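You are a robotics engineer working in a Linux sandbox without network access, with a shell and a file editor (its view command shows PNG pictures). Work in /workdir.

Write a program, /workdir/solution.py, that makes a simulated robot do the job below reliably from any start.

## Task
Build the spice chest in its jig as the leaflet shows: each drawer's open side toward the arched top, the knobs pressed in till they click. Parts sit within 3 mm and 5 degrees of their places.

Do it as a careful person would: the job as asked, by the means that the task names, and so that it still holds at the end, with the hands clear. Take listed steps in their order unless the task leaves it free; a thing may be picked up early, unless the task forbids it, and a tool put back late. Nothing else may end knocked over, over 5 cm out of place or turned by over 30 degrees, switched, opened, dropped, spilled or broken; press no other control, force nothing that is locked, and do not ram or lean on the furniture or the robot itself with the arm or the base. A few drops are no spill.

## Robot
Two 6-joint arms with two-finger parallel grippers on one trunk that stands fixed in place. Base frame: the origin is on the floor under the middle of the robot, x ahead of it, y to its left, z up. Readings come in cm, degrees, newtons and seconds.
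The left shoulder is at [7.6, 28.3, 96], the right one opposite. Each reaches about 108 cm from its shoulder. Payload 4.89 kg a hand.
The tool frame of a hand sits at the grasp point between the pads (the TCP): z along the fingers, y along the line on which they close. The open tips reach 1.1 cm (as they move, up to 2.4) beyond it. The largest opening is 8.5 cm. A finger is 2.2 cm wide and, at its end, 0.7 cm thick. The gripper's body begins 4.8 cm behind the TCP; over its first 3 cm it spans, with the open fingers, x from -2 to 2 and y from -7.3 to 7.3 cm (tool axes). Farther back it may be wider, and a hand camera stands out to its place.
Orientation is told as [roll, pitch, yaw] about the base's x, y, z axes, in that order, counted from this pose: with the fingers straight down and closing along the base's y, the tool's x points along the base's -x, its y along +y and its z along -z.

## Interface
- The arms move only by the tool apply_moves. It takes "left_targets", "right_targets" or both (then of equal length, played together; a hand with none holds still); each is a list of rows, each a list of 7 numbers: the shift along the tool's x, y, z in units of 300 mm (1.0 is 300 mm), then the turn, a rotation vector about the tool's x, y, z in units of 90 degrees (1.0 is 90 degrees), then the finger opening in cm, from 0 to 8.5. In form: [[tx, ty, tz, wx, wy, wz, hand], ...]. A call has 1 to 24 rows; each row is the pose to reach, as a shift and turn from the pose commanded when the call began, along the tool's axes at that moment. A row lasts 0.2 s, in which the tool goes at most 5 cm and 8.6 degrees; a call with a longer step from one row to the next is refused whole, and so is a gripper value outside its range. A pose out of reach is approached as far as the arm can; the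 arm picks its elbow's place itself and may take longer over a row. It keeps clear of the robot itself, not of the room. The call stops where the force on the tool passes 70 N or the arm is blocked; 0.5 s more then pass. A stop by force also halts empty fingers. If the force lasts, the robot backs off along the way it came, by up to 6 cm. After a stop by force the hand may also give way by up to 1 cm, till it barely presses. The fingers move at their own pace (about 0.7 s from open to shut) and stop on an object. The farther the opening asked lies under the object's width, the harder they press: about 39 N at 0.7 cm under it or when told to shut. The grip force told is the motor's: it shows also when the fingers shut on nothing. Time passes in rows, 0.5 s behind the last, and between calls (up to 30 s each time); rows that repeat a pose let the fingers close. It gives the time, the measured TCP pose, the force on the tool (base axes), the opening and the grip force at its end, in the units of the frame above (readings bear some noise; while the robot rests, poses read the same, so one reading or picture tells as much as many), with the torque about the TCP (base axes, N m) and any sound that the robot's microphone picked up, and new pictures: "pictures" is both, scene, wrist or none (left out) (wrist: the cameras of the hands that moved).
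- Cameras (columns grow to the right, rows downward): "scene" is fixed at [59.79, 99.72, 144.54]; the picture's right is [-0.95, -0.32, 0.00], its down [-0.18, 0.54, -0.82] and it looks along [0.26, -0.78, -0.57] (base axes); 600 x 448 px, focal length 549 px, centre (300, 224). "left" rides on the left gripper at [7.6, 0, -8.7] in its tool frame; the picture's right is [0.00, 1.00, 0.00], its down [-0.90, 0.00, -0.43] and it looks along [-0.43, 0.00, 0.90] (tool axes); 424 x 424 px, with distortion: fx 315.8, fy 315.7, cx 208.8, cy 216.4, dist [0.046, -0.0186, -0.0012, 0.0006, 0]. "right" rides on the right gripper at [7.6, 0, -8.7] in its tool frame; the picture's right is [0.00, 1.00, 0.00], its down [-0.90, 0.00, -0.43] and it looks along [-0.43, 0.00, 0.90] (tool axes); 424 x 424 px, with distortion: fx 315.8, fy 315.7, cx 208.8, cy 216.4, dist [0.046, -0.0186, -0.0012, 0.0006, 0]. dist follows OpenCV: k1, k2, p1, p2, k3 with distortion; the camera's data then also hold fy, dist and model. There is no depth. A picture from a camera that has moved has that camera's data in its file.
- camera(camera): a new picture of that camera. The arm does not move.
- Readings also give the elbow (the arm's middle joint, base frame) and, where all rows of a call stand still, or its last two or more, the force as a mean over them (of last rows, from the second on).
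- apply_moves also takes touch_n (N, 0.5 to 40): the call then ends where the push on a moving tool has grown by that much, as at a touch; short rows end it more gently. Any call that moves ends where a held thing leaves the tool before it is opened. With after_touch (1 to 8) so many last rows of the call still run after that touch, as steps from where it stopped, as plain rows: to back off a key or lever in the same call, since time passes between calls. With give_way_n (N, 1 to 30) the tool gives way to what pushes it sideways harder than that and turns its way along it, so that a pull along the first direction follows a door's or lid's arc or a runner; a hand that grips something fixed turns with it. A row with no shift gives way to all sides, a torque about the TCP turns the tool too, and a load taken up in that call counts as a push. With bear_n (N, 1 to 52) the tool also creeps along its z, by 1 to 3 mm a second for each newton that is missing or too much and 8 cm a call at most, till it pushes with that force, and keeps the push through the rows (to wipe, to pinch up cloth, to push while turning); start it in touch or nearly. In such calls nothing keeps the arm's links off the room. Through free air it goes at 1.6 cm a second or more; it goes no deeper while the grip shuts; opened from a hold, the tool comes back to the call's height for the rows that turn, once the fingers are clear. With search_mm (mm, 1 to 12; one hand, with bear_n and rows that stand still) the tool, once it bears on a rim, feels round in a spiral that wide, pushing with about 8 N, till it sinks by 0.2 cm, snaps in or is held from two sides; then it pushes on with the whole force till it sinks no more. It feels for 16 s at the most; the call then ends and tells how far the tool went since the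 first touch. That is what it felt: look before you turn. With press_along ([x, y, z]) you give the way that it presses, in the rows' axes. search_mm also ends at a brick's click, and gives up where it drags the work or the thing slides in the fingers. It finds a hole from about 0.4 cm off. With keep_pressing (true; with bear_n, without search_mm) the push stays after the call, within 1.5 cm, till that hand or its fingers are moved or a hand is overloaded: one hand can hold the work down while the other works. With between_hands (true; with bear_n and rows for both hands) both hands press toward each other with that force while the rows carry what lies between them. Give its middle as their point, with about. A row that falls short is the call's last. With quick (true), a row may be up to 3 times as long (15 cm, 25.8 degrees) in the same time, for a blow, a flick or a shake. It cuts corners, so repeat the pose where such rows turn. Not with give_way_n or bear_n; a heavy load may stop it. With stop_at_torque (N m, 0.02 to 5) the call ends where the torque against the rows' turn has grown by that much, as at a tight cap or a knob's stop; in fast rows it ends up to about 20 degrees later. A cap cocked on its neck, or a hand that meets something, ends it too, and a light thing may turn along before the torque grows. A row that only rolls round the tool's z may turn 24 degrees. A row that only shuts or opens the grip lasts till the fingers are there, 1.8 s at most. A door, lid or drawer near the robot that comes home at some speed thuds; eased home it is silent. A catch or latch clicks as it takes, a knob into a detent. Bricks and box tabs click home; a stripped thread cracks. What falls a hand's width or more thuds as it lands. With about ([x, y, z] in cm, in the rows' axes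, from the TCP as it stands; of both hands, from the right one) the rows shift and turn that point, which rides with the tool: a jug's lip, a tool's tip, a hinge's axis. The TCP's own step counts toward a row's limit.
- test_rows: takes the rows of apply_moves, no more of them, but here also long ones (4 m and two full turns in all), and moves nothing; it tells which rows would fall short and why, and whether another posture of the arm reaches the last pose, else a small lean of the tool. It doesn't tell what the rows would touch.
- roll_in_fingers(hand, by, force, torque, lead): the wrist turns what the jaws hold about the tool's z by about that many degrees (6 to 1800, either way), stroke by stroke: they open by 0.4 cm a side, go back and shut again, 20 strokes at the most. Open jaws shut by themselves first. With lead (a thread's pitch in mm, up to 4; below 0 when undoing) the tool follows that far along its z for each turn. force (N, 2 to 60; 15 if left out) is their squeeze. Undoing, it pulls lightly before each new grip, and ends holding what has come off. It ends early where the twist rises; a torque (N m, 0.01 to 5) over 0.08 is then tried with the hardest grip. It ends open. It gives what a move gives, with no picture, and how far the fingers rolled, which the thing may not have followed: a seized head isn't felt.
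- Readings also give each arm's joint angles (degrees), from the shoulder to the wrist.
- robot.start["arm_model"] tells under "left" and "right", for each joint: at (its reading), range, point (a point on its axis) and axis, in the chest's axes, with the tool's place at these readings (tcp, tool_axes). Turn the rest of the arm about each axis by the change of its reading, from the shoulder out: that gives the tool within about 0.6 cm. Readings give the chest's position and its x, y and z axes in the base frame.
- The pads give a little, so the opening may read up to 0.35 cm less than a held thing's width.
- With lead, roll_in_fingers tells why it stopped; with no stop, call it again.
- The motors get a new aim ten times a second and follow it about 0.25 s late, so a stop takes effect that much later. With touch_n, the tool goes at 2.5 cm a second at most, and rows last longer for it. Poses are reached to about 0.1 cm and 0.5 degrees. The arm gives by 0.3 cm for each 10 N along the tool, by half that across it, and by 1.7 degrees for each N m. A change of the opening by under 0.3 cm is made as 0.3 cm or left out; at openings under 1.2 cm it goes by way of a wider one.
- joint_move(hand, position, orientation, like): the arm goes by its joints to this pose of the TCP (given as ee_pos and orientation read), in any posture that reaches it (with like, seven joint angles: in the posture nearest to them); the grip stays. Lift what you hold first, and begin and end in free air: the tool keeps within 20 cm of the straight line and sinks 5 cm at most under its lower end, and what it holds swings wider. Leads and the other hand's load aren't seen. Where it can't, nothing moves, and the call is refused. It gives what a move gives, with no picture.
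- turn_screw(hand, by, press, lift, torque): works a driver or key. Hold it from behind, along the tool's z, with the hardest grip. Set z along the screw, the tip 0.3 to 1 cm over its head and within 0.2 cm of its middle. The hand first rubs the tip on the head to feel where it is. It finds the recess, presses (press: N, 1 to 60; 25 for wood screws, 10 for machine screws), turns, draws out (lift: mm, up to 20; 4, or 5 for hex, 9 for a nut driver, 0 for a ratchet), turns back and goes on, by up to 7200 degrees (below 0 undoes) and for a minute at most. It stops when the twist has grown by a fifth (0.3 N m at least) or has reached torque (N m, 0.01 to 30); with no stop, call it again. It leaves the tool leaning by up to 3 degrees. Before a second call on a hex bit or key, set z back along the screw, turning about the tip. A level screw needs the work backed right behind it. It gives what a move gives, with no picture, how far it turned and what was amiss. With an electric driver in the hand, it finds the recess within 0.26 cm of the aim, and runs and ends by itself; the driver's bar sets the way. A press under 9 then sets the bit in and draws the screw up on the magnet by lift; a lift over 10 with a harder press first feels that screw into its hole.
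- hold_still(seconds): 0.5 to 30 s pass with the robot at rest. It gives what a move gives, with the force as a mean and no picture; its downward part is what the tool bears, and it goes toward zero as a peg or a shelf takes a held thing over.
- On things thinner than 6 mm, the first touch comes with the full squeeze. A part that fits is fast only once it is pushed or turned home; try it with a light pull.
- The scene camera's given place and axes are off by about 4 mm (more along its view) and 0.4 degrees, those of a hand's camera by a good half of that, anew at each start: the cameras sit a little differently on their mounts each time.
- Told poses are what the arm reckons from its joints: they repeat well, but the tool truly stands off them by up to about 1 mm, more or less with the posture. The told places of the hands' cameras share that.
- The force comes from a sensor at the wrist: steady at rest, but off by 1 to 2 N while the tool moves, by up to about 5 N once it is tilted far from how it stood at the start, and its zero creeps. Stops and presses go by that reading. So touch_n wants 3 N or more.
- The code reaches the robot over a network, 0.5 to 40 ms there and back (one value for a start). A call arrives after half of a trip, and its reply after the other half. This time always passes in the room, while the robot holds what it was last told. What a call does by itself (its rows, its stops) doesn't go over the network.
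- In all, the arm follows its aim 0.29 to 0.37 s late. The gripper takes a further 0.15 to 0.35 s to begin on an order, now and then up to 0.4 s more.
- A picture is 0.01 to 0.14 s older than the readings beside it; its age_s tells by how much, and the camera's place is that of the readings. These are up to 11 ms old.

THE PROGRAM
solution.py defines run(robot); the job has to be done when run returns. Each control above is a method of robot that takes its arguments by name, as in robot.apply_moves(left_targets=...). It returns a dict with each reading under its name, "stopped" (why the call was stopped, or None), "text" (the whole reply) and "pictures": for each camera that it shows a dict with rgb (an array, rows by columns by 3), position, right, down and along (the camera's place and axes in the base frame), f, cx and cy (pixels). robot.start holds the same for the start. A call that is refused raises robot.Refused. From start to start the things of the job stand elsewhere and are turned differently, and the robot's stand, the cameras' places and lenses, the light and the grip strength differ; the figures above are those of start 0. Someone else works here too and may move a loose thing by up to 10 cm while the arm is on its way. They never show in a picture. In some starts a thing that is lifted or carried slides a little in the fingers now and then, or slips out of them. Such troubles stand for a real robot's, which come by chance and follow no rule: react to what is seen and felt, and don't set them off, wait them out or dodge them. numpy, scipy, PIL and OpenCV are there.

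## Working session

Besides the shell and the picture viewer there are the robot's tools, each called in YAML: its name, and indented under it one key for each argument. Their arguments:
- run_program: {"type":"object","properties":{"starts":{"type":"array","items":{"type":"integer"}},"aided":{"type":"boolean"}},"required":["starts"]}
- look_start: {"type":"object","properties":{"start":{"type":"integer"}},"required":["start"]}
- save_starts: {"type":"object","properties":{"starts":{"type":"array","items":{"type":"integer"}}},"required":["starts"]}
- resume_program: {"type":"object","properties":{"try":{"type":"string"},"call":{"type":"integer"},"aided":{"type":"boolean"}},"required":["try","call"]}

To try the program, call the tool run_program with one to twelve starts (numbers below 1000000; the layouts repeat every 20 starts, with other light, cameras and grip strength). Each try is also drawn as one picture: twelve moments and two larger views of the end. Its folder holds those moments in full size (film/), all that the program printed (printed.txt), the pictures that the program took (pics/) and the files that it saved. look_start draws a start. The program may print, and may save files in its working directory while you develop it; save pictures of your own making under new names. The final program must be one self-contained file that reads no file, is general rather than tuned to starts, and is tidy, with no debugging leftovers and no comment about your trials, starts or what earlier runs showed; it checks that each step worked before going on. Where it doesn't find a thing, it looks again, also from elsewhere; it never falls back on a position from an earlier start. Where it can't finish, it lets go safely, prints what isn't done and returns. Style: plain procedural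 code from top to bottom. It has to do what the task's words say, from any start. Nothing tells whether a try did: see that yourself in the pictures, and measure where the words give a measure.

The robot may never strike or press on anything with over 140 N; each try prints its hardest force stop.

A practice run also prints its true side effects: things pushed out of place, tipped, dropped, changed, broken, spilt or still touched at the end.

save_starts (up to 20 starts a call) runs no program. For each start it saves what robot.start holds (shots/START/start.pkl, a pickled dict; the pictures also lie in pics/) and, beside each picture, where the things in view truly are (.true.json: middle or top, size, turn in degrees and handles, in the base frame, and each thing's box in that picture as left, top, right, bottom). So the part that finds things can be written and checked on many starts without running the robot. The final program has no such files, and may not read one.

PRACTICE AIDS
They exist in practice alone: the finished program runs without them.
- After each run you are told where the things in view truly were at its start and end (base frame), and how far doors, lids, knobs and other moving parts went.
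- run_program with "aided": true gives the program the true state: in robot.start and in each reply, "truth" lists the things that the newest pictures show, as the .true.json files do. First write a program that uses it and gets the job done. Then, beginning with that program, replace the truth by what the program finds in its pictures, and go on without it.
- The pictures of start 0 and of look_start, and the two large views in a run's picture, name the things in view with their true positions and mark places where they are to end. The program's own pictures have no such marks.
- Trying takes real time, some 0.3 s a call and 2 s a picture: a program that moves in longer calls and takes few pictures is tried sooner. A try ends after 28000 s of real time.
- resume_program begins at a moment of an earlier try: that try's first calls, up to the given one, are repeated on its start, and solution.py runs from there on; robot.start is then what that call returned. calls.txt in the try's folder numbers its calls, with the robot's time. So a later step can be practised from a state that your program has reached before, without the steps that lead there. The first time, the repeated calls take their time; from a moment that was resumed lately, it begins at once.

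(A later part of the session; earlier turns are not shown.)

View /tmp/a.png

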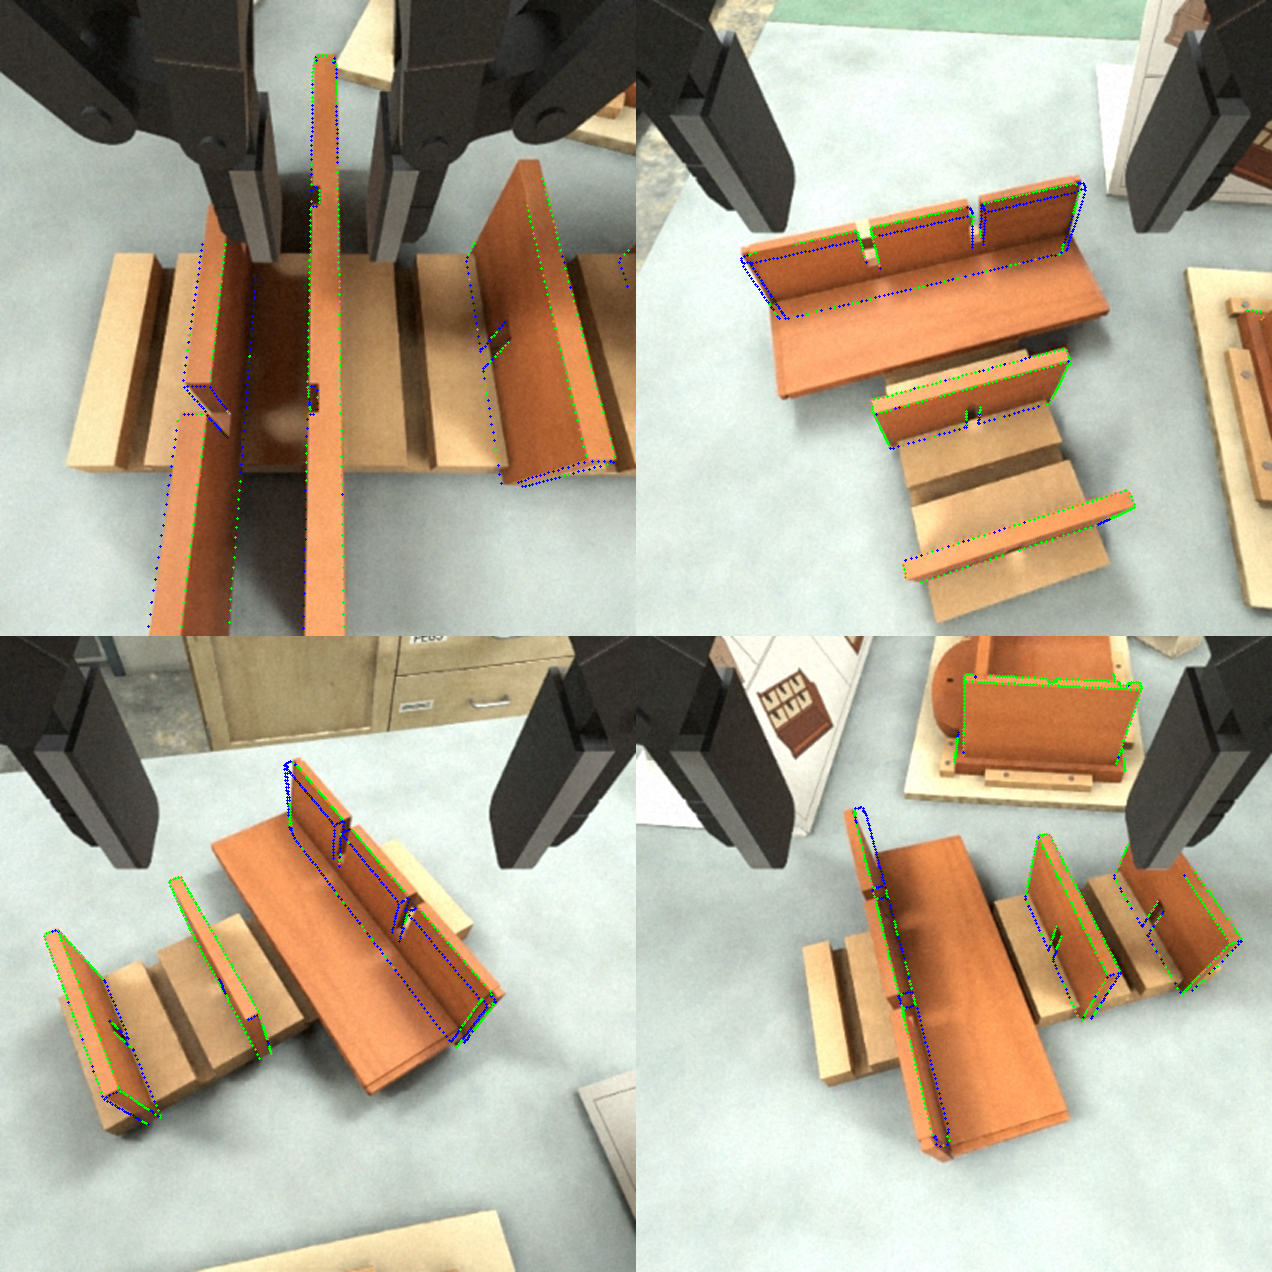

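```bash
cd /workdir/dev; cat p4_parts.py p7_holds.py
```

```text
# ---------------------------------------------------------------- the kit's shapes

# A board's origin is the middle of its top edge: x along it, z up, its slots toward +y.
# For each kind: half length, half thickness, height.
BOARDS = {"side": (7.075, 0.485, 7.9), "end": (11.12, 0.5, 7.2), "shelf": (11.12, 0.4, 7.2), "divider": (5.55, 0.4, 7.2)}
RACK_ORDER = ("divider", "side", "divider", "side", "end", "shelf", "end")
RACK_PITCH, RACK_FLOOR, RACK = 3.9, 0.8, box((-14.2, -5.2, 0), (14.2, 5.2, 2.3))
JIG = {"plate": ((-10.6, -16.0, -2.4), (12.5, 16.0, -1.5)), "back": ((-7.9, -12.95, -1.5), (7.9, 12.95, 0)),
       "arch": ((7.9, -8.0, -1.5), (12.1, 8.0, 0)), "near fence": ((-9.4, -7.9, -1.5), (-7.9, 7.9, -0.7)),
       "side fences": ((-5.0, -14.5, -1.5), (5.0, 14.5, -0.7)), "far fences": ((7.9, -13.7, -1.5), (9.4, 13.7, -0.7))}
SIDE_Y, END_X, DIVIDER_Y, CHEST_HEIGHT, BACK_TOP = 11.65, 5.8, 3.85, 7.2, 2.33
TENON, NOTCH, BEVEL = 0.48, 0.435, 0.1
# A drawer's origin is the middle of its front, which faces up; its open side is toward +y.
DRAWER, WALL, PLATE, HOLE = (3.4, 2.4, 7.2), 0.35, 1.2, 0.4
BLOCK = (4.15, 7.0, 2.1)
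# A knob's origin is the middle of its head, with the peg toward -z. Its outline as (z, radius):
KNOB = np.array([(-2.5, 0.25), (-2.38, 0.37), (-1.6, 0.37), (-1.599, 0.62), (-1.2, 0.5), (-0.7, 0.5),
                 (-0.4, 0.97), (0.4, 0.97), (0.7, 0.58)])
STANDING = spread(0.5, 0.5, 0.05, 0.2, 0.2, 4.0)
SEATED = spread(0.06, 0.06, 0.02, 0.3, 0.1, 0.4)


def circle(x, y, z, radius, corners=14):
    """A hole's outline."""
    angles = -np.arange(corners) * 2 * np.pi / corners
    return np.c_[x + radius * np.cos(angles), y + radius * np.sin(angles), np.full(corners, z)]


def prism(corners, height, against, gap=0.25):
    """The edges of an upright prism whose top, at z = 0, has these corners (x, y) counterclockwise."""
    top = np.c_[corners, np.zeros(len(corners))]
    ways = np.roll(top, -1, 0) - top
    walls = [np.cross(unit(way), Z) for way in ways]
    edges = [rim(top, Z, BRIGHT, against, gap)]
    for k, corner in enumerate(top):
        if np.cross(walls[k - 1], walls[k])[2] > 0.5:
            edges.append(edge(corner, corner - height * Z, walls[k - 1], walls[k], EITHER, against, 0.35))
    return np.vstack(edges)


def back_board(pose):
    """The arched back; its origin is the middle of its upper face, with x toward the arch."""
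    outline = rim(oblong(-7.9, 7.9, -12.95, 12.95, 0), Z, UNUSED, DEEPER)
    edges = [outline[(outline[:, 0] < 7.89) | (np.abs(outline[:, 1]) > 8.6)]]
    for y in (SIDE_Y, -SIDE_Y):
        edges.append(rim(oblong(-7.14, 7.14, y - 0.54, y + 0.54, 0)[::-1], Z, BRIGHT, BRIGHT, 0.25))
    return {"kind": "back", "pose": pose, "edges": np.vstack(edges), "spread": STANDING,
            "boxes": [box((-7.9, -12.95, -1.5), (7.9, 12.95, -0.15))]}


def board(kind, pose, against=REDDER):
    length, half, height = BOARDS[kind]
    slots = {"side": [(END_X, 0.39, 0.475, 0.5), (0, 0.29, 0.375, 0.5), (-END_X, 0.39, 0.475, 0.5)],
             "end": [(DIVIDER_Y, NOTCH, NOTCH, 0.3), (-DIVIDER_Y, NOTCH, NOTCH, 0.3)]}.get(kind, [])
    reach = length + TENON * (kind in ("end", "shelf"))
    tail = [(length, -half), (length, half)]
    if reach > length:
        tail[1:1] = [(length, 0.15 - half), (reach, 0.07 - half), (reach, half - 0.07), (length, half - 0.15)]
    corners = list(tail)
    for x, mouth, root, depth in slots:
        corners += [(x + mouth, half), (x + root, half - depth), (x - root, half - depth), (x - mouth, half)]
    edges = [prism(corners + [(-x, -y) for x, y in tail], height - BEVEL, against)]
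    notches = {"shelf": [(DIVIDER_Y, 0.0), (-DIVIDER_Y, 0.0)], "divider": [(0.0, -height)]}.get(kind, [])
    for side in (1, -1):
        edges.append(edge((-length, side * half, BEVEL - height), (length, side * half, BEVEL - height), side * Y, -Z, UNUSED, against, 0.35))
    for x, z in notches:
        edges = [rows[(np.abs(rows[:, 0] - x) > NOTCH) | (np.abs(rows[:, 2] - z) > 0.2)] for rows in edges]
        for end in (1, -1):
            at = x + end * NOTCH
            edges += [edge((at, side * half, z), (at, side * half, -height / 2), side * Y, -end * X, EITHER, EITHER, 0.35) for side in (1, -1)]
            edges += [edge((at, -half, 0), (at, half, 0), Z, -end * X, BRIGHT, EITHER, 0.2)] * (z == 0)
    gaps = [(x, mouth) for x, mouth, _, _ in slots] + [(x, NOTCH) for x, z in notches if z == 0]
    cuts = sorted([-length, length] + [x + side * mouth for x, mouth in gaps for side in (1, -1)])
    boxes = [box((x0, -half, -height), (x1, half, 0)) for x0, x1 in zip(cuts[::2], cuts[1::2])]
    boxes += [box((-length, -half, -height), (length, half - slots[0][3], 0) if slots else (length, half, -height / 2))]
    boxes += [box((end * length, 0.13 - half, -height), (end * reach, half - 0.13, 0)) for end in (1, -1) if reach > length]
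    return {"kind": kind, "pose": pose, "edges": np.vstack(edges), "boxes": boxes, "spread": STANDING,
            "hull": box((-reach, -half, -height), (reach, half, 0))}


def drawer(pose, against=CREAMER):
    x, y, height = DRAWER
    edges = [prism([(-x, -y), (x, -y), (x, y), (-x, y)], height, against), rim(circle(0, 0, 0, HOLE), Z, BRIGHT, BRIGHT),
             rim(oblong(-x, x, -y, y, BEVEL - height)[::-1], -Z, EITHER, against, 0.35),
             rim([(a, y, b) for a, b, _ in oblong(WALL - x, x - WALL, WALL - height, -PLATE, 0)], Y, BRIGHT, BRIGHT)]
    hull = box((-x, -y, -height), (x, y, 0))
    return {"kind": "drawer", "pose": pose, "edges": np.vstack(edges), "boxes": [hull], "hull": hull, "spread": STANDING}


def knob(pose, against=BROWNER):
    """The turned knob as 24 flat facets all round; only its outline against the background is used."""
    slopes = [unit((z1 - z0, 0, r0 - r1)) for (z0, r0), (z1, r1) in zip(KNOB, KNOB[1:])]
    left, right = turn(Z, -7.5), turn(Z, 7.5)
    rows = [edge((r0, 0, z0), (r1, 0, z1), carry(left, normal), carry(right, normal), UNUSED, against, 0.15)
            for (z0, r0), (z1, r1), normal in zip(KNOB, KNOB[1:], slopes) if z1 - z0 > 0.2]
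    rows += [edge((r, -0.21 * r, z), (r, 0.21 * r, z), below, above, UNUSED, against)[:1 + (r > 0.8)]
             for (z, r), below, above in zip(KNOB, [-Z] + slopes, slopes + [Z]) if np.cross(above, below)[1] > 0.1]
    rows = np.vstack(rows)
    edges = [np.c_[carry(turn(Z, yaw), rows[:, :12].reshape(-1, 3)).reshape(-1, 12), rows[:, 12:]] for yaw in range(0, 360, 15)]
    boxes = [box((-0.92 * r, -0.38 * r, z0), (0.92 * r, 0.38 * r, z1), turn(Z, yaw))
             for r, z0, z1 in ((1.0, -0.4, 0.4), (0.5, -1.6, 0.7), (0.37, -2.38, -1.6)) for yaw in (0, 45, 90, 135)]
    return {"kind": "knob", "pose": pose, "edges": np.vstack(edges), "boxes": boxes, "spread": STANDING,
            "hull": box((-0.9, -0.9, -2.5), (0.9, 0.9, 0.7))}


def block(pose, against=CREAMER):
    """The empty knob holder that lies among the parts."""
    x, y, height = BLOCK
    hull = box((-x, -y, -height), (x, y, 0))
    return {"kind": "block", "pose": pose, "edges": prism([(-x, -y), (x, -y), (x, y), (-x, y)], height, against),
            "boxes": [hull], "hull": hull, "spread": STANDING}
# ---------------------------------------------------------------- choosing holds

DROP = 3.1


def holds(kind):
    """Ways to hold a drawer or a knob: how awkward it is, the tool's pose in the part's axes, the part's width."""
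    ways = []
    for tilt, flip in itertools.product(np.arange(-180, 180, 7.5), (0, 180)):
        stance = turn(Y, tilt) @ turn(Z, flip) @ DOWN
        if kind == "drawer":
            middle = shift(z=-1.5 if abs(tilt) < 90 else 1.5 - DRAWER[2])
            ways += [(bother, middle @ turn(Z, yaw) @ stance @ shift(z=0.9 - tip_reach(width)), width)
                     for bother, yaw, width in ((0.0, 90, 2 * DRAWER[0]), (0.8, 0, 2 * DRAWER[1]))]
        elif tilt >= 0:
            spots = [(0.0, 0, 0.85), (0.3, 0.48, 0.62), (0.3, -0.48, 0.62)] + [(2.0, x, 0.25) for x in (0.55, -0.55) if tilt > 120]
            ways += [(bother, stance @ shift(x, 0, z - tip_reach(2.0)), 2.0) for bother, x, z in spots]
    return ways


def same_poses(kind, pose):
    """A knob looks the same however it is turned about its peg: the turns at which fingers can close on it level."""
    if kind != "knob":
        return [pose]
    if abs(pose[2, 2]) > 0.85:
        return [pose @ turn(Z, spin) for spin in range(0, 360, 15)]
    return [pose @ turn(Z, np.degrees(np.arctan2(pose[2, 1], pose[2, 0])))]


def strain(hand, tool):
    """How awkward a tool pose is for the arm."""
    joints = joints_of(hand, tool, 15.0) if tool[2, 2] < -0.45 else None
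    if joints is None:
        return np.inf
    return (np.degrees(np.arccos(min(1, -tool[2, 2]))) / 40) ** 2 + 3 * np.exp((10 - joints[2]) / 12) + (joints[4] / 55) ** 4 + (joints[5] / 150) ** 4


def open_width(width):
    return min(8.5, width + 1.4)


def rough_holds(part):
    """Holds askew to the part as it lies, or only on its near end, which will do to move it to a better spot."""
    ways, standard = [], holds(part["kind"])
    lying = same_poses(part["kind"], part["pose"])[0]
    moves = [(0, 0), (0.5, 0), (-0.5, 0)] + [(x, z) for x in (0, 1.5, -1.5) for z in (1.5, 3.0, 4.0)] * (part["kind"] == "drawer")
    for skew in range(-75, 91, 15):
        askew = inverse(lying) @ spun(dict(part, pose=lying), skew)
        for bother, grasp, width in standard:
            for x, z in moves if (lying @ askew @ grasp)[2, 2] < -0.45 else ():
                tool = askew @ grasp @ shift(x, 0, -z)
                points = carry(inverse(tool), part["edges"][:, :3])
                between = points[(np.abs(points[:, 0]) < 1.4) & (points[:, 2] < 3.0), 1]
                pinched = points[(np.abs(points[:, 0]) < 1.0) & (points[:, 2] < tip_reach(width) - 0.4), 1]
                if len(pinched) and np.ptp(between) < 7.8 and (not z or np.ptp(pinched) > np.ptp(between) - 0.5):
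                    ways.append((bother + 2 * abs(np.sin(np.radians(2 * skew))) + 2 * abs(x) + 2 * z,
                                 tool @ shift(0, (between.max() + between.min()) / 2), np.ptp(between)))
    return ways


def board_holds(part):
    """Holds on a board however it lies: by its faces at any edge, or across its width."""
    (middle, size), (length, half, height), ways = part["hull"], BOARDS[part["kind"]], []
    for tilt, flip, along in itertools.product(range(-60, 61, 15), (0, 180), (0, 0.3, -0.3, 0.6, -0.6, 0.8, -0.8, 0.95, -0.95)):
        rims = [(turn(Y, 90 * k), size[::2][k % 2], size[::2][1 - k % 2]) for k in range(4)]
        tips = [(1.2 * (3 - depth), way @ shift(along * span, 0, reach - depth), 2 * half) for way, span, reach in rims for depth in (3, 2, 1)]
        tips += [(abs(tilt) / 15 + 6 * abs(above), turn(X, face) @ shift(along * length, 0, above - half + 1.1 * abs(np.sin(np.radians(tilt)))), height)
                 for face in (90, -90) for above in (-0.3, 0.15, 0.45) if abs(tilt) < 50]
        for bother, tip, width in tips:
            grasp = middle @ tip @ turn(Y, tilt) @ turn(Z, flip) @ DOWN @ shift(z=-tip_reach(width))
            balls = hand_balls(open_width(width))
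            if np.all(box_gaps(carry(grasp, balls[:, :3]), inverse(middle)[None], size[None]) > balls[:, 3] + 0.1):
                ways.append((bother + 4 * abs(along) + abs(tilt) / 45 + 8 * (not can_stand(grasp)), grasp, width))
    return ways


def can_stand(grasp):
    """Whether a board in this hold can be stood on its lower edge."""
    return grasp[2, 2] < -0.49


def usable(part, pose, rise=0.0, among=None, ways=None):
    """The holds that an arm can take on the part in this pose, and that much higher, as {(hand, number): (cost, pose)}."""
    poses, found = same_poses(part["kind"], pose)[:1 if ways else None], {}
    ways = ways or holds(part["kind"])
    rooms = {hand: obstacles(hand, [part]) for hand in OTHER}
    for hand, number in itertools.product(OTHER, range(len(ways))) if among is None else among:
        bother, grasp, width = ways[number]
        costs = [strain(hand, pose @ grasp) for pose in poses]
        for best in np.argsort(costs)[:8]:
            tool = poses[best] @ grasp
            if costs[best] < np.inf and joints_of(hand, lifted(tool, rise), 12.0) is not None and all(
                    clearance(hand, shift(*z * upward(tool)) @ tool, w, rooms[hand], ignore_other=True) > 0.05
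                    for z, w in ((0, open_width(width)), (0, width), (3, open_width(width)))):
                found[hand, number] = costs[best] + bother / 2 + 0.3 * S["mishaps"] * S["dice"].random(), poses[best]
                break
    return found


def seat_holds(part, place, among=None):
    """The holds with which the part can be set into its place and let go there."""
    low, rise = (DROP, CHEST_HEIGHT - DROP + 1.0) if part["kind"] == "drawer" else (0.3, 2.0)
    return {key: (cost, lifted(pose, -low)) for key, (cost, pose) in usable(part, lifted(seat_of(part, place), low), rise, among).items()}


def best_of(first, second):
    """The cost and the key of the cheapest hold that is in both collections."""
    return min([(first[key][0] + second[key][0], key) for key in first if key in second], default=(np.inf, None))


def pairing(parts, places):
    """Shares the places out so that few parts need a second hold. Returns (cost, part, place), the easiest first."""
    picks = [usable(part, part["pose"]) for part in parts]
    seats = [seat_holds(parts[0], place, set().union(*picks)) for place in places]
    costs = np.array([[min(best_of(pick, seat)[0], 20.0) if pick else 50.0 for seat in seats] for pick in picks])
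    dbg("pairing", costs.round(0).tolist())  #DBG
    return sorted([(costs[i, j], parts[i], places[j]) for i, j in zip(*linear_sum_assignment(costs))], key=lambda entry: entry[0])


def free_spots(part):
    """Places on the bench with room all round, the handiest first."""
    spots = carry(S["back"]["pose"], [(x, y, -BACK_TOP) for x in np.arange(-18, 16, 3.0) for y in np.arange(-51, 52, 3.0)])
    backs, halves, _ = obstacles("left", [part, "bench"])
    room, best = (4.0, (-15, 20, 0)) if part["kind"] in BOARDS else (np.linalg.norm(part["hull"][1][:2]) + 3.5, (-8, -20, 0))
    spots = spots[box_gaps(spots + 0.5 * Z, backs, halves) > room]
    chosen = []
    for spot in spots[np.argsort(np.linalg.norm(spots - carry(S["back"]["pose"], best), axis=1))]:
        if all(np.linalg.norm(spot - other) > 7 for other in chosen):
            chosen.append(spot)
    return chosen[:16]


def resting_place(part, picks, seats):
    """Where to put the part down with one of the picks, so that one of the seat's holds can take it from there."""
    if not picks:
        return None, None
    ways = holds(part["kind"])
    picks, seats = ({key: among[key] for key in sorted(among, key=lambda key: among[key][0])[:24]} for among in (picks, seats))
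    for rest in [way for _, group in rests(part["kind"]) for way in group if way[2, 2] > -0.1 and (part["kind"] != "knob" or way[2, 2] < 0.5)]:
        options = []
        for order, spot in enumerate(free_spots(part)):
            for yaw in range(0, 360, 15):
                pose = same_poses(part["kind"], shift(*spot) @ turn(Z, yaw) @ rest)[0]
                costs = [min([among[hand, n][0] + strain(hand, pose @ ways[n][1]) for hand, n in among], default=0.0) for among in (picks, seats)]
                options.append((sum(costs) + 0.05 * order, pose))
        for cost, pose in sorted(options, key=lambda option: option[0])[:60]:
            if cost < np.inf:
                key = best_of(picks, usable(part, lifted(pose, 0.05), 4.0, picks))[1]
                if key and (not seats or usable(part, pose, 4.0, seats)):
                    return key, pose
    return resting_place(part, picks, {}) if seats else (None, None)
```

```bash
cd /workdir/dev; cat p8_steps.py
```

```text
# ---------------------------------------------------------------- taking parts and setting them in

CELLS = [(x, y) for x in (2.85, -2.85) for y in (7.7, 0.0, -7.7)]
KNOB_RISE = 1.6
# The leaflet's steps: the kind of part, and its places as x, y and heading in the back board's axes.
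STEPS = [("side", [(0, SIDE_Y, 180)]), ("side", [(0, -SIDE_Y, 0)]),
         ("end", [(END_X, 0, 90)]), ("end", [(-END_X, 0, -90)]), ("shelf", [(0, 0, 90), (0, 0, -90)]),
         ("divider", [(0, DIVIDER_Y, 0), (0, DIVIDER_Y, 180)]), ("divider", [(0, -DIVIDER_Y, 0), (0, -DIVIDER_Y, 180)]),
         ("drawer", [(x, y, -90) for x, y in CELLS]), ("knob", [(x, y, 0) for x, y in CELLS])]


def open_places():
    """The kind of part and the free places of the first step that is not done."""
    for kind, spots in STEPS:
        height = CHEST_HEIGHT + KNOB_RISE * (kind == "knob")
        places = [shift(x, y, height) @ turn(Z, yaw) for x, y, yaw in spots if (kind, x, y) not in S["placed"]]
        if places:
            return kind, places
    return None, []


def footprint(part, pose):
    half = np.abs(pose[:2, :3]) @ part["hull"][1]
    return pose[:2, 3] - half, pose[:2, 3] + half


def seat_of(part, place):
    """Where the part belongs, given how the boards that guide it truly stand; place is in the back board's axes."""
    if part["kind"] == "knob":
        holes = [other["pose"][:3, 3] for other in S["placed"].values() if other["kind"] == "drawer"]
        hole = min(holes, key=lambda hole: np.linalg.norm(hole - (S["back"]["pose"] @ place)[:3, 3]))
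        return shift(*hole) @ shift(z=KNOB_RISE) @ turn(Z, heading(place))
    low, high = footprint(part, place)
    rows, wants = list(np.diag([0.3, 0.3, 3.0])), [0.0] * 3
    for other in S["placed"].values():
        other_low, other_high = footprint(other, other["place"])
        a, b = np.maximum(low - 0.25, other_low), np.minimum(high + 0.25, other_high)
        if other is not part and other["kind"] in BOARDS and np.all(a < b):
            for point in (0.8 * a + 0.2 * b, 0.2 * a + 0.8 * b):
                moved = carry(inverse(S["back"]["pose"]) @ other["pose"] @ inverse(other["place"]), (*point, CHEST_HEIGHT))
                x, y = point - place[:2, 3]
                weight = 1 / np.maximum(b - a, 0.5)
                rows += [weight[0] * np.array([1, 0, -y]), weight[1] * np.array([0, 1, x])]
                wants += list(weight * (moved[:2] - point))
    x, y, yaw = np.linalg.lstsq(np.array(rows), wants, rcond=None)[0]
    return S["back"]["pose"] @ shift(x, y) @ place @ turn(Z, np.degrees(yaw))


def with_part(room, part, pose):
    middle, half = part["hull"]
    return np.vstack([room[0], [inverse(pose @ middle)]]), np.vstack([room[1], half]), room[2]


def board_grasp(part, seat):
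    """The least awkward hold on a board's top edge that suits both where it stands and its seat, or None."""
    room = obstacles("left", [part, "unseen"])
    at_rack, at_seat = with_part(room, part, part["pose"]), with_part(room, part, seat)
    offsets = {"divider": (2.85, -2.85), "side": (0, 2.9, -2.9)}.get(part["kind"], (0, 1.8, -1.8, 6, -6, 8, -8))
    options = [(abs(tilt) / 12 + abs(offset) / 3 + 1.2 * (1.5 - depth) + abs(lean), tilt, offset, depth, flip, lean)
               for tilt in range(-48, 49, 4) for offset in offsets
               for depth in (1.5, 1.0, 0.3, -0.4) for flip in (0, 180) for lean in (0, 2, 4, 5, 6, 7, 8, 9, 10)]
    away = np.sign(part["pose"][:3, 1] @ (part["pose"][:3, 3] - S["shoulder"]["left"]))
    slot = shift(z=4.5)
    for _, tilt, offset, depth, flip, lean in sorted(options):
        grasp = shift(offset, 0, -depth) @ turn(Y, tilt) @ turn(Z, flip) @ DOWN
        tool = part["pose"] @ inverse(slot) @ turn(X, away * lean) @ slot @ grasp
        if tool[2, 2] < -0.45 and joints_of("left", tool, 13.0) is not None and joints_of("left", lifted(seat @ grasp, 10.0), 15.0) is not None and all(
                clearance("left", pose, width, space, ignore_other=True) > 0.15 - 0.02 * lean
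                for pose, width, space in ((tool, 2.4 + 0.04 * lean, at_rack), (seat @ grasp, 2.2, at_seat), (lifted(seat @ grasp, 10.0), 1.0, room))):
            dbg("grasp", part["kind"], "tilt", tilt, "offset", offset, "depth", depth, "flip", flip, "lean", lean)  #DBG
            return grasp, inverse(part["pose"]) @ tool, 2.4 + 0.04 * lean
    return None


def check_held(hand):
    part = S["held"][hand]
    if opening(hand) < 0.5 or part["bound for"] is not None and abs(opening(hand) - part["width"]) > 0.45:
        raise Trouble(f"the {part['kind']} is not rightly in the fingers")


def close_on(hand, part, grasp, wide):
    """Looks at the part once more from just above, and closes the fingers on it."""
    kind = part["kind"]
    back = shift(*upward(part["pose"] @ grasp) * (2.0 if kind == "knob" else 4.2))
    set_grip(hand, wide)
    travel(hand, drawn_back(hand, back @ part["pose"] @ grasp, 1.5 if kind == "knob" else 2.3))
    before = part["pose"]  #DBG
    there = refit([look(hand)], part, 0.45, (-2, 0, 2), 15)
    dbg("before pick", kind, hand, part["score"], part["seen"], (part["pose"] - before)[:3, 3], rotvec(part["pose"] @ inverse(before)))  #DBG
    if not there:
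        lose(part)
        raise Trouble(f"the {kind} is not where it was")
    if kind == "knob":
        part["pose"] = min(same_poses(kind, part["pose"]), key=lambda pose: apart(pose @ grasp, S["command"][hand])[1])
    tool = part["pose"] @ grasp
    if settle(hand, line(S["command"][hand], back @ tool, 1.0) + line(back @ tool, tool, 0.45), touch_n=7.0):
        dbg("met", S["reading"]["stopped"], force(hand), (tool_pose(hand) - tool)[:3, 3])  #DBG
        settle(hand, line(S["command"][hand], back @ tool, 0.5))
        lose(part)
        raise Trouble("the fingers met something on their way down")
    set_grip(hand, 0.0)
    dbg("gripped", opening(hand), force(hand), torque(hand), (tool_pose(hand) - tool)[:3, 3])  #DBG
    return tool


def take(hand, part, grasp, width, place=None, approach=None, wide=None):
    """Takes the part up, bound for that place or for none. The fingers may come at it from a slightly other pose."""
    tool = close_on(hand, part, grasp if approach is None else approach, wide or open_width(width))
    part.update({"grasp": grasp, "width": width - 0.1, "bound for": place, "taken from": part["pose"], "passed": 0})
    S["held"][hand] = part
    check_held(hand)
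    out = shift(*upward(tool) * (2.0 if part["kind"] in BOARDS else 3.0)) @ tool
    stopped = settle(hand, line(tool, out, 0.5) + line(out, drawn_back(hand, out, 4.0 if part["kind"] == "knob" else 8.5), 1.5), touch_n=15.0)
    dbg("lifted", stopped, opening(hand), force(hand))  #DBG
    if stopped:
        raise Trouble(f"the {part['kind']} is caught")
    check_held(hand)


def let_go(hand):
    set_grip(hand, open_width(opening(hand)))
    S["held"][hand] = None
    tool = S["command"][hand]
    settle(hand, line(tool, drawn_back(hand, shift(*upward(tool) * 1.5) @ tool, 4.0), 1.2))


def put_down(hand, pose):
    """Sets the held part down on the bench till it touches."""
    tool = pose @ S["held"][hand]["grasp"]
    travel(hand, lifted(tool, 4.0))
    check_held(hand)
    stopped = play(hand, line(lifted(tool, 4.0), lifted(tool, 0.5), 0.45) + [lifted(tool, z) for z in (0.3, 0.15, 0.05, 0, 0, 0)], touch_n=4.0)
    dbg("put down", stopped is not None, tool[:3, 3], (tool_pose(hand) - tool)[:3, 3], force(hand))  #DBG
    let_go(hand)


def send_on(hand):
    """Binds a board that is due, and held well enough by its top edge, for its place."""
    part, (kind, places) = S["held"][hand], open_places()
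    if part["kind"] == kind and kind in BOARDS and part["grasp"][2, 2] < -0.66 and abs(part["grasp"][0, 3]) < 0.7 * BOARDS[kind][0]:
        part["bound for"] = min(places, key=lambda place: strain(hand, seat_of(part, place) @ part["grasp"]))


def hand_over(giver):
    """Passes a board to the other hand, which takes it by its top edge."""
    part, taker, options = S["held"][giver], OTHER[giver], []
    part["passed"] += 1
    for bother, grasp, width in board_holds(part):
        balls = [np.c_[carry(pose, some[:, :3]), some[:, 3]] for pose, some in ((grasp, hand_balls(3.0)), (part["grasp"], hand_balls(8.5)))]
        if can_stand(grasp) and bother < 4.0 and ball_gap(*balls) > 0.5:
            level = turn(Y, 90) @ inverse(frame(part["hull"][0][:3, 3], grasp[:3, 2] + part["grasp"][:3, 2]))
            for yaw in range(0, 360, 15):
                pose = shift(73.0, 0.0, 97.0) @ turn(Z, yaw) @ level
                options.append((bother / 2 + strain(giver, pose @ part["grasp"]) + strain(taker, pose @ grasp), pose, grasp, width))
    rooms = {hand: obstacles(hand, [part]) for hand in OTHER}
    for cost, pose, grasp, width in sorted([option for option in options if option[0] < np.inf], key=lambda option: option[0]):
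        tools = {giver: pose @ part["grasp"], taker: pose @ grasp}
        above = lifted(shift(*upward(tools[taker]) * 4.2) @ tools[taker], 2.3)
        gaps = [ball_gap(arm_balls(giver, tools[giver], S["grip"][giver]), balls) if balls is not None else -1.0
                for balls in (arm_balls(taker, tools[taker], 3.0), arm_balls(taker, above, 3.0))]
        if gaps[0] > 0.5 and gaps[1] > 2.5 and all(clearance(hand, tools[hand], 8.5, rooms[hand], ignore_other=True) > 1.0 for hand in OTHER):
            dbg("hand over", giver, cost, grasp[:3, 3], grasp[:3, 2], gaps)  #DBG
            travel(giver, tools[giver])
            check_held(giver)
            close_on(taker, part, grasp, 3.0)
            if abs(opening(taker) - width) > 0.45:
                let_go(taker)
                raise Trouble("the second hand missed the board")
            set_grip(giver, open_width(opening(giver)))
            S["held"].update({giver: None, taker: part})
            part.update(grasp=grasp, width=width - 0.1)
            settle(giver, line(tools[giver], tools[giver] @ shift(z=-7.0), 1.0))
            send_on(taker)
            return travel(giver, rest_pose(giver))
    raise Trouble("the board cannot be passed to the other hand")


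def put_aside(hand):
    """Sets the held part down on a free spot: a board on its edge and a knob on its side, as far as the hold allows."""
    part, room = S["held"][hand], obstacles(hand)
    stances, options = [(0.0, part["pose"], 0.0)], []
    if part["kind"] in BOARDS:
        if not can_stand(part["grasp"]) and not part["passed"]:
            return hand_over(hand)
        stances = [(0.0, np.eye(4) if can_stand(part["grasp"]) else part["taken from"], 0.0)]
    if part["kind"] == "knob":
        rolled = [turn(part["pose"][:3, :3] @ part["grasp"][:3, 1], angle) @ part["pose"] for angle in range(-90, 91, 15)]
        stances = [(12 * pose[2, 2] ** 2 + gap, pose, gap) for pose in rolled for gap in (0.0, 0.6, 1.2)]
    spots = free_spots(part)
    for bother, stance, gap in stances:
        middle, half = hull_of(dict(part, pose=stance))
        stance = shift(*((np.abs(middle[2, :3]) @ half + gap) * Z - middle[:3, 3])) @ stance
        options += [(bother + strain(hand, pose @ part["grasp"]) + 0.1 * order + apart(pose, part["pose"])[1] / 200, pose)
                    for order, spot in enumerate(spots) for yaw in range(-180, 180, 15) for pose in [shift(*spot) @ turn(Z, yaw) @ stance]]
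    for cost, pose in sorted(options, key=lambda option: option[0]):
        lying = dict(part, pose=pose)
        middle, half = hull_of(lying)
        if (cost < np.inf and middle[0, 3] - np.abs(middle[0, :3]) @ half > 62.0 and gap_round(lying, ("bench", part)) > 2.0
                and clearance(hand, lifted(pose @ part["grasp"], 0.3 * (part["kind"] != "knob")), open_width(opening(hand)), room, ignore_other=True) > 0.0):
            put_down(hand, pose)
            return lose(part)
    if part["kind"] in BOARDS and part["passed"] < 3:
        return hand_over(hand)
    raise Trouble(f"there is no room to put the {part['kind']} down")


def renew(views):
    """Takes the pictures again; each keeps what has been learnt of its camera's true place."""
    views[:] = [dict(look(view["name"]), nudge=view["nudge"]) for view in views]
    return views


def measure_held(hand, views):
    """Fits the held part and the chest to the same pictures, and learns how the part sits in the fingers."""
    part, tool = S["held"][hand], tool_pose(hand)
    closing = part["grasp"][:3, 1]
    square = np.round(closing) if part["kind"] != "knob" else unit(closing * (1, 1, 0))
    part["pose"] = tool @ inverse(turn(np.degrees(np.cross(closing, square))) @ part["grasp"])
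    before = part["pose"]  #DBG
    chest = [S["back"], *S["placed"].values()]
    far, swing, grain, good = {"knob": (0.6, 5.0, 0.1, 0.62), "drawer": (1.5, 2.5, 0.15, 0.72)}.get(part["kind"], (1.8, 1.2, 0.15, 0.62))
    part["spread"] = spread(0.3, 0.15, 0.3, 0.15, 3 * swing, 0.2, part["grasp"])
    pivot, stayed, slid = tool @ shift(z=1.0), dict(part), dict(part)
    fit([dict(view) for view in views], [stayed], (4, 3, 2), chest, loose=0.8)
    for swings in (np.arange(-6, 7) * swing, np.arange(-90, 91, 2 * swing)):
        poses = [lifted(pivot @ turn(Y, angle) @ inverse(pivot) @ part["pose"], -sag * far / 1.8) for angle in swings for sag in range(5)]
        search(views, slid, chest, poses, (unit(np.cross(tool[:3, 1], Z)) * far, Z * far / 3.6), grain)
        fit([dict(view) for view in views], [slid], (4, 3, 2), chest, loose=0.8)
        if max(stayed["score"], slid["score"]) > good:
            break
    part["pose"] = (slid if slid["score"] > stayed["score"] + 0.02 + apart(slid["pose"], part["pose"])[1] / 900 else stayed)["pose"]
    fit(views, [part, *chest], (4, 3, 2, 1.5), loose=0.8)
    step = inverse(before) @ part["pose"]  #DBG
    dbg("held", part["score"], part["seen"], step[:3, 3], rotvec(step), stayed["score"], slid["score"], [round(b["score"], 1) for b in chest if b["seen"] > 30 and b["score"] < 0.7])  #DBG
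    if part["score"] < (0.6 if part["kind"] == "knob" else 0.4):
        raise Trouble(f"the {part['kind']} in the fingers was not made out")
    earlier, part["grasp"] = part["grasp"], inverse(part["pose"]) @ tool
    if apart(earlier, part["grasp"])[1] > 14.0:
        raise Trouble(f"the {part['kind']} has turned in the fingers")


def watch(hand, part, seat, entry):
    """Brings the other hand's camera to where it sees the held part meet its place."""
    watcher, kind = OTHER[hand], part["kind"]
    booked = [lifted(seat, z) @ part["grasp"] for z in (DROP if kind == "drawer" else 0, entry + 1)]
    target = carry(lifted(seat, entry + 0.4) @ part["hull"][0], (0, 0, -part["hull"][1][2]))
    side = -1 if watcher == "left" else 1
    best = {"knob": 50, "drawer": 40}.get(kind, 65 if abs(seat[0, 0]) > 0.7 else 15)
    yaws = side * np.array(sorted(range(-20, 101, 10), key=lambda yaw: abs(yaw - best)))
    screens = hand_boxes(booked[1], part["width"])
    for some in (yaws[:5], yaws):
        view = look_at(watcher, target, 21.0 if kind == "knob" else 28.0, some, (58, 50, 42) if kind == "knob" else (50, 42, 58), booked=booked, screens=screens)
        if view:
            return [view]
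    return []


def against_chest(kind, pose):
    """A part as it shows in front of the chest."""
    return make(kind, pose, {"drawer": BRIGHT, "knob": DARK}.get(kind, EITHER))


def entry_of(kind):
    """How far above its seat a part meets its guides."""
    return {"side": 0.7, "knob": 0.9}.get(kind, CHEST_HEIGHT)


def set_in(hand):
    """Lowers the held part into its place, as far as the fingers can go with it, and lets go."""
    part = S["held"][hand]
    place, entry, lowest = part["bound for"], entry_of(part["kind"]), {"drawer": DROP, "knob": 0.2}.get(part["kind"], 0.0)
    seat = seat_of(part, place)
    if min(clearance(hand, lifted(seat, z) @ part["grasp"], part["width"] + 1.0, obstacles(hand), ignore_other=True) for z in (lowest, entry + 1.5)) < -0.4:
        part["bound for"] = None
        return put_aside(hand)
    part.update((in_any_light if part["kind"] == "drawer" else against_chest)(part["kind"], part["pose"]))
    travel(hand, drawn_back(hand, lifted(seat, entry) @ part["grasp"], 3.0 if part["kind"] == "knob" else 4.2))
    check_held(hand)
    views = watch(hand, part, seat, entry) + [look(hand)]
    measure_held(hand, views)
    for attempt, (dx, dy) in enumerate([(0, 0), (0, 0.03), (0, -0.06), (0.06, 0), (-0.06, 0), (0, 0.08)]):
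        hover = lifted(seat_of(part, place), entry + 0.7) @ part["grasp"]
        settle(hand, line(S["command"][hand], lifted(hover, 0.6), 1.0) + [lifted(hover, 0.3), hover], touch_n=6.0)
        check_held(hand)
        free, free_torque = force(hand), torque(hand)
        measure_held(hand, renew(views))
        seat = seat_of(part, place)
        miss = inverse(lifted(seat, entry + 0.7)) @ part["pose"]  #DBG
        dbg("aim off", miss[:3, 3], rotvec(miss), "seat", (inverse(S["back"]["pose"]) @ seat)[:3, 3])  #DBG
        tool = seat @ shift(dx, dy) @ part["grasp"]
        way = [lifted(tool, entry + z) for z in (0.5, 0.3, 0.15, 0, -0.1, -0.2, -0.3, -0.4, -0.5, -0.5, -0.5, -0.5)]
        stopped = play(hand, way, touch_n=12.0)
        push, twisting = force(hand) - free, (torque(hand) - free_torque) @ tool[:3, 1]
        miss = inverse(lifted(seat, entry - 0.5)) @ part["pose"]  #DBG
        dbg("probe", attempt, stopped, push, twisting, miss[:3, 3], rotvec(miss))  #DBG
        check_held(hand)
        if not stopped and push[2] < 2.2 and abs(twisting) < 0.2:
            if entry > 2.0:
                stopped = settle(hand, line(way[-1], lifted(tool, entry - 1.3), 0.3), touch_n=6.0)
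                measure_held(hand, renew(views))
                miss = inverse(lifted(seat, entry - 1.3)) @ part["pose"]  #DBG
                dbg("inside", stopped is not None, miss[:3, 3], rotvec(miss), force(hand) - free)  #DBG
                tool = seat_of(part, place) @ part["grasp"]
                play(hand, [lifted(tool, entry - 1.3)] * 2)
            way = line(S["command"][hand], lifted(tool, lowest + 0.2), 0.35) + [lifted(tool, lowest + z) for z in (0.1, 0, 0, 0, 0)]
            stopped = play(hand, way, touch_n=7.0)
            dbg("down", stopped is not None, (inverse(seat) @ part["pose"])[:3, 3], force(hand) - free, torque(hand) - free_torque)  #DBG
            let_go(hand)
            S["views"] = renew(views)
            return note_placed(part, place)
        settle(hand, line(S["command"][hand], lifted(tool, entry + 1.2), 0.5))
    raise Trouble(f"the {part['kind']} does not go in")


def press(point, newtons):
    """Presses straight down on a point with shut fingers. Returns how much lower it is felt to lie after that."""
    options = []
    for hand, tilt, turned, flip in itertools.product(OTHER, range(0, 46, 5), (0, -20, 20), (0, 180)):
        stance = shift(*point) @ turn(Z, bearing(hand, point) + turned) @ turn(Y, -tilt) @ turn(Z, flip) @ DOWN
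        tool = stance @ shift(1.1 * np.sign(np.round(stance[2, 0], 3)), 0, -tip_reach(0.0))
        distance, angle = apart(tool, S["command"][hand])
        options.append((strain(hand, tool) + tilt / 8 + distance / 30 + angle / 200, hand, tool))
    for cost, hand, tool in sorted(options, key=lambda option: option[0]):
        if cost < np.inf and clearance(hand, lifted(tool, 1.5), 0.0, obstacles(hand), ignore_other=True) > 0.5:
            set_grip(hand, 0.0)
            travel(hand, lifted(tool, 1.5))
            way = [lifted(tool, z) for z in (1.1, 0.7, 0.4, *np.linspace(0.2, -0.8 - newtons / 18, 21))]
            stopped = play(hand, way, touch_n=newtons)
            dbg("press", hand, rotvec(tool @ inverse(DOWN)), stopped is not None, (tool_pose(hand) - tool)[:3, 3], force(hand), S["heard"])  #DBG
            sunk = (tool - tool_pose(hand))[2, 3] - 0.03 * force(hand)[2]
            settle(hand, line(S["command"][hand], drawn_back(hand, tool, 3.0), 1.0))
            return sunk
    raise Trouble("no hand can press there")


def measure_seated(part, views):
    """Measures how a part stands in its place: its highest point and how far that is over where it belongs, or None twice."""
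    chest = [S["back"]] + [other for other in S["placed"].values() if other is not part]
    seat = seat_of(part, part["place"])
    if part["kind"] != "knob":
        heights = np.r_[0, np.arange(0.15, max(part["pose"][2, 3] - seat[2, 3], 0) + 0.7, 0.15)]
        tilts = (0,) if part["kind"] == "drawer" or heights[-1] < 1 else (0, -1, 1, -2, 2)
        search(views, part, chest, [lifted(seat, z) @ turn(Y, tilt) for z in heights for tilt in tilts], (0.15 * X,), 0.15)
    part["spread"] = spread(0.1, 0.1, 0.2, 1.0, 0.5, 0.5)
    fit(views, [part, *chest], (4, 3, 2, 1.5), loose=0.8)
    part["spread"] = SEATED
    miss = inverse(S["back"]["pose"] @ part["place"]) @ part["pose"]  #DBG
    dbg("PLACED", part["kind"], part["place"][:2, 3], part["score"], part["seen"], miss[:3, 3], rotvec(miss))  #DBG
    if part["score"] < 0.5 or part["seen"] < 25:
        return None, None
    reach = {"knob": 0.0, "drawer": 1.8}.get(part["kind"], part["hull"][1][0] - 3.0)
    tops = carry(part["pose"], [(end * reach, 0, 0) for end in (1, -1)])
    top = tops[np.argmax(tops[:, 2])]
    return top + 0.7 * Z * (part["kind"] == "knob"), top[2] - seat[2, 3]


def chest_views(point, change=0):
    """A picture from each hand of this point of the chest."""
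    yaws = np.roll([45, 60, 30, 15], change)
    views = [look_at(hand, point, 26.0, INWARD[hand] * yaws, np.roll((45, 55, 35), change)) for hand in OTHER]
    return [view for view in views if view]


def note_placed(part, place):
    part.update(against_chest(part["kind"], part["pose"]), place=place, sure=False)
    S["placed"][(part["kind"], *place[:2, 3])] = part
    S["heard"] = ""


def note_loose(part):
    del S["placed"][(part["kind"], *part.pop("place")[:2, 3])]
    part.update(make(part["kind"], part["pose"]), clicked=False)


def make_sure(part):
    """Sees to it that a part is right down in its place, and a knob clicked in."""
    pushes, unseen = [28.0, 34.0, 40.0, 40.0], 0
    while True:
        views, S["views"] = S["views"] or chest_views(part["pose"][:3, 3], unseen), []
        top, proud = measure_seated(part, views)
        if top is None:
            unseen += 1
            if unseen > 2:
                note_loose(part)
                lose(part)
                raise Trouble(f"the {part['kind']} was not made out in its place")
        elif proud < 0.15 and (part["kind"] != "knob" or part.get("clicked")) or proud < 0.25 and not pushes:
            break
        elif not pushes:
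            note_loose(part)
            raise Trouble(f"the {part['kind']} does not go home")
        else:
            sunk = press(top, pushes.pop(0))
            dbg("sunk", sunk, proud)  #DBG
            part["clicked"] = "snap" in S["heard"] or "click" in S["heard"]
            if part["clicked"] if part["kind"] == "knob" else proud - sunk < 0.1 and len(pushes) < 3:
                part["pose"] = lifted(part["pose"], -proud)
                break
    part["sure"], S["mishaps"] = True, 0
    checkpoint(str(len(S["placed"])))  #DBG


# ---------------------------------------------------------------- fetching parts

def take_anyhow(part):
    """Takes the part in any hold at all, so as to put it aside."""
    ways = board_holds(part) if part["kind"] in BOARDS else rough_holds(part)
    picks = usable(part, part["pose"], ways=ways) if ways else {}
    if not picks:
        raise Trouble(f"the {part['kind']} cannot be taken as it lies")
    hand, number = min(picks, key=lambda key: picks[key][0])
    S["mishaps"] += 1
    part["pose"] = picks[hand, number][1]
    dbg("plan rough", part["kind"], hand, part["pose"][:3, 3], picks[hand, number][0], ways[number][2])  #DBG
    take(hand, part, *ways[number][1:])
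    send_on(hand)


def fetch_board(kind, places):
    """Takes up the board that has to be turned least for its place; one that has fallen goes first."""
    boards = [part for part in loose(kind) if part.get("fallen")] or loose(kind)
    part, place = min(itertools.product(boards, places), key=lambda pair: apart(S["back"]["pose"] @ pair[1], pair[0]["pose"])[1])
    hold = board_grasp(part, seat_of(part, place))
    if hold is None:
        return take_anyhow(part)
    take("left", part, hold[0], 2 * BOARDS[kind][1], place, *hold[1:])


def fetch(kind, places):
    """Takes up a drawer or a knob for one of the places or, if no hold suits that, brings it to lie better."""
    _, part, place = pairing(loose(kind), places)[0]
    part = inspect(part)
    place = next((place for _, other, place in pairing(loose(kind), places) if other is part), place)
    picks, seats = usable(part, part["pose"]), {} if part.get("doubt") else seat_holds(part, place)
    key, rest = best_of(picks, seats)[1], None
    if key is None:
        key, rest = resting_place(part, picks, seats)
    if key is None:
        return take_anyhow(part)
    hand, (_, grasp, width) = key[0], holds(kind)[key[1]]
    part["pose"] = picks[key][1]
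    dbg("plan", kind, hand, part["pose"][:3, 3], "tilt", np.degrees(np.arccos(-(part["pose"] @ grasp)[2, 2])), np.degrees(np.arccos(-grasp[2, 2])), "camera up", grasp[2, 0], width, "via", None if rest is None else rest[:3, 3], place[:2, 3])  #DBG
    if rest is None:
        spin = heading(seats[key][1]) - heading(place) if kind == "knob" else 0.0
        take(hand, part, grasp, width, place @ turn(Z, spin))
    else:
        take(hand, part, grasp, width)
        put_down(hand, rest)
```

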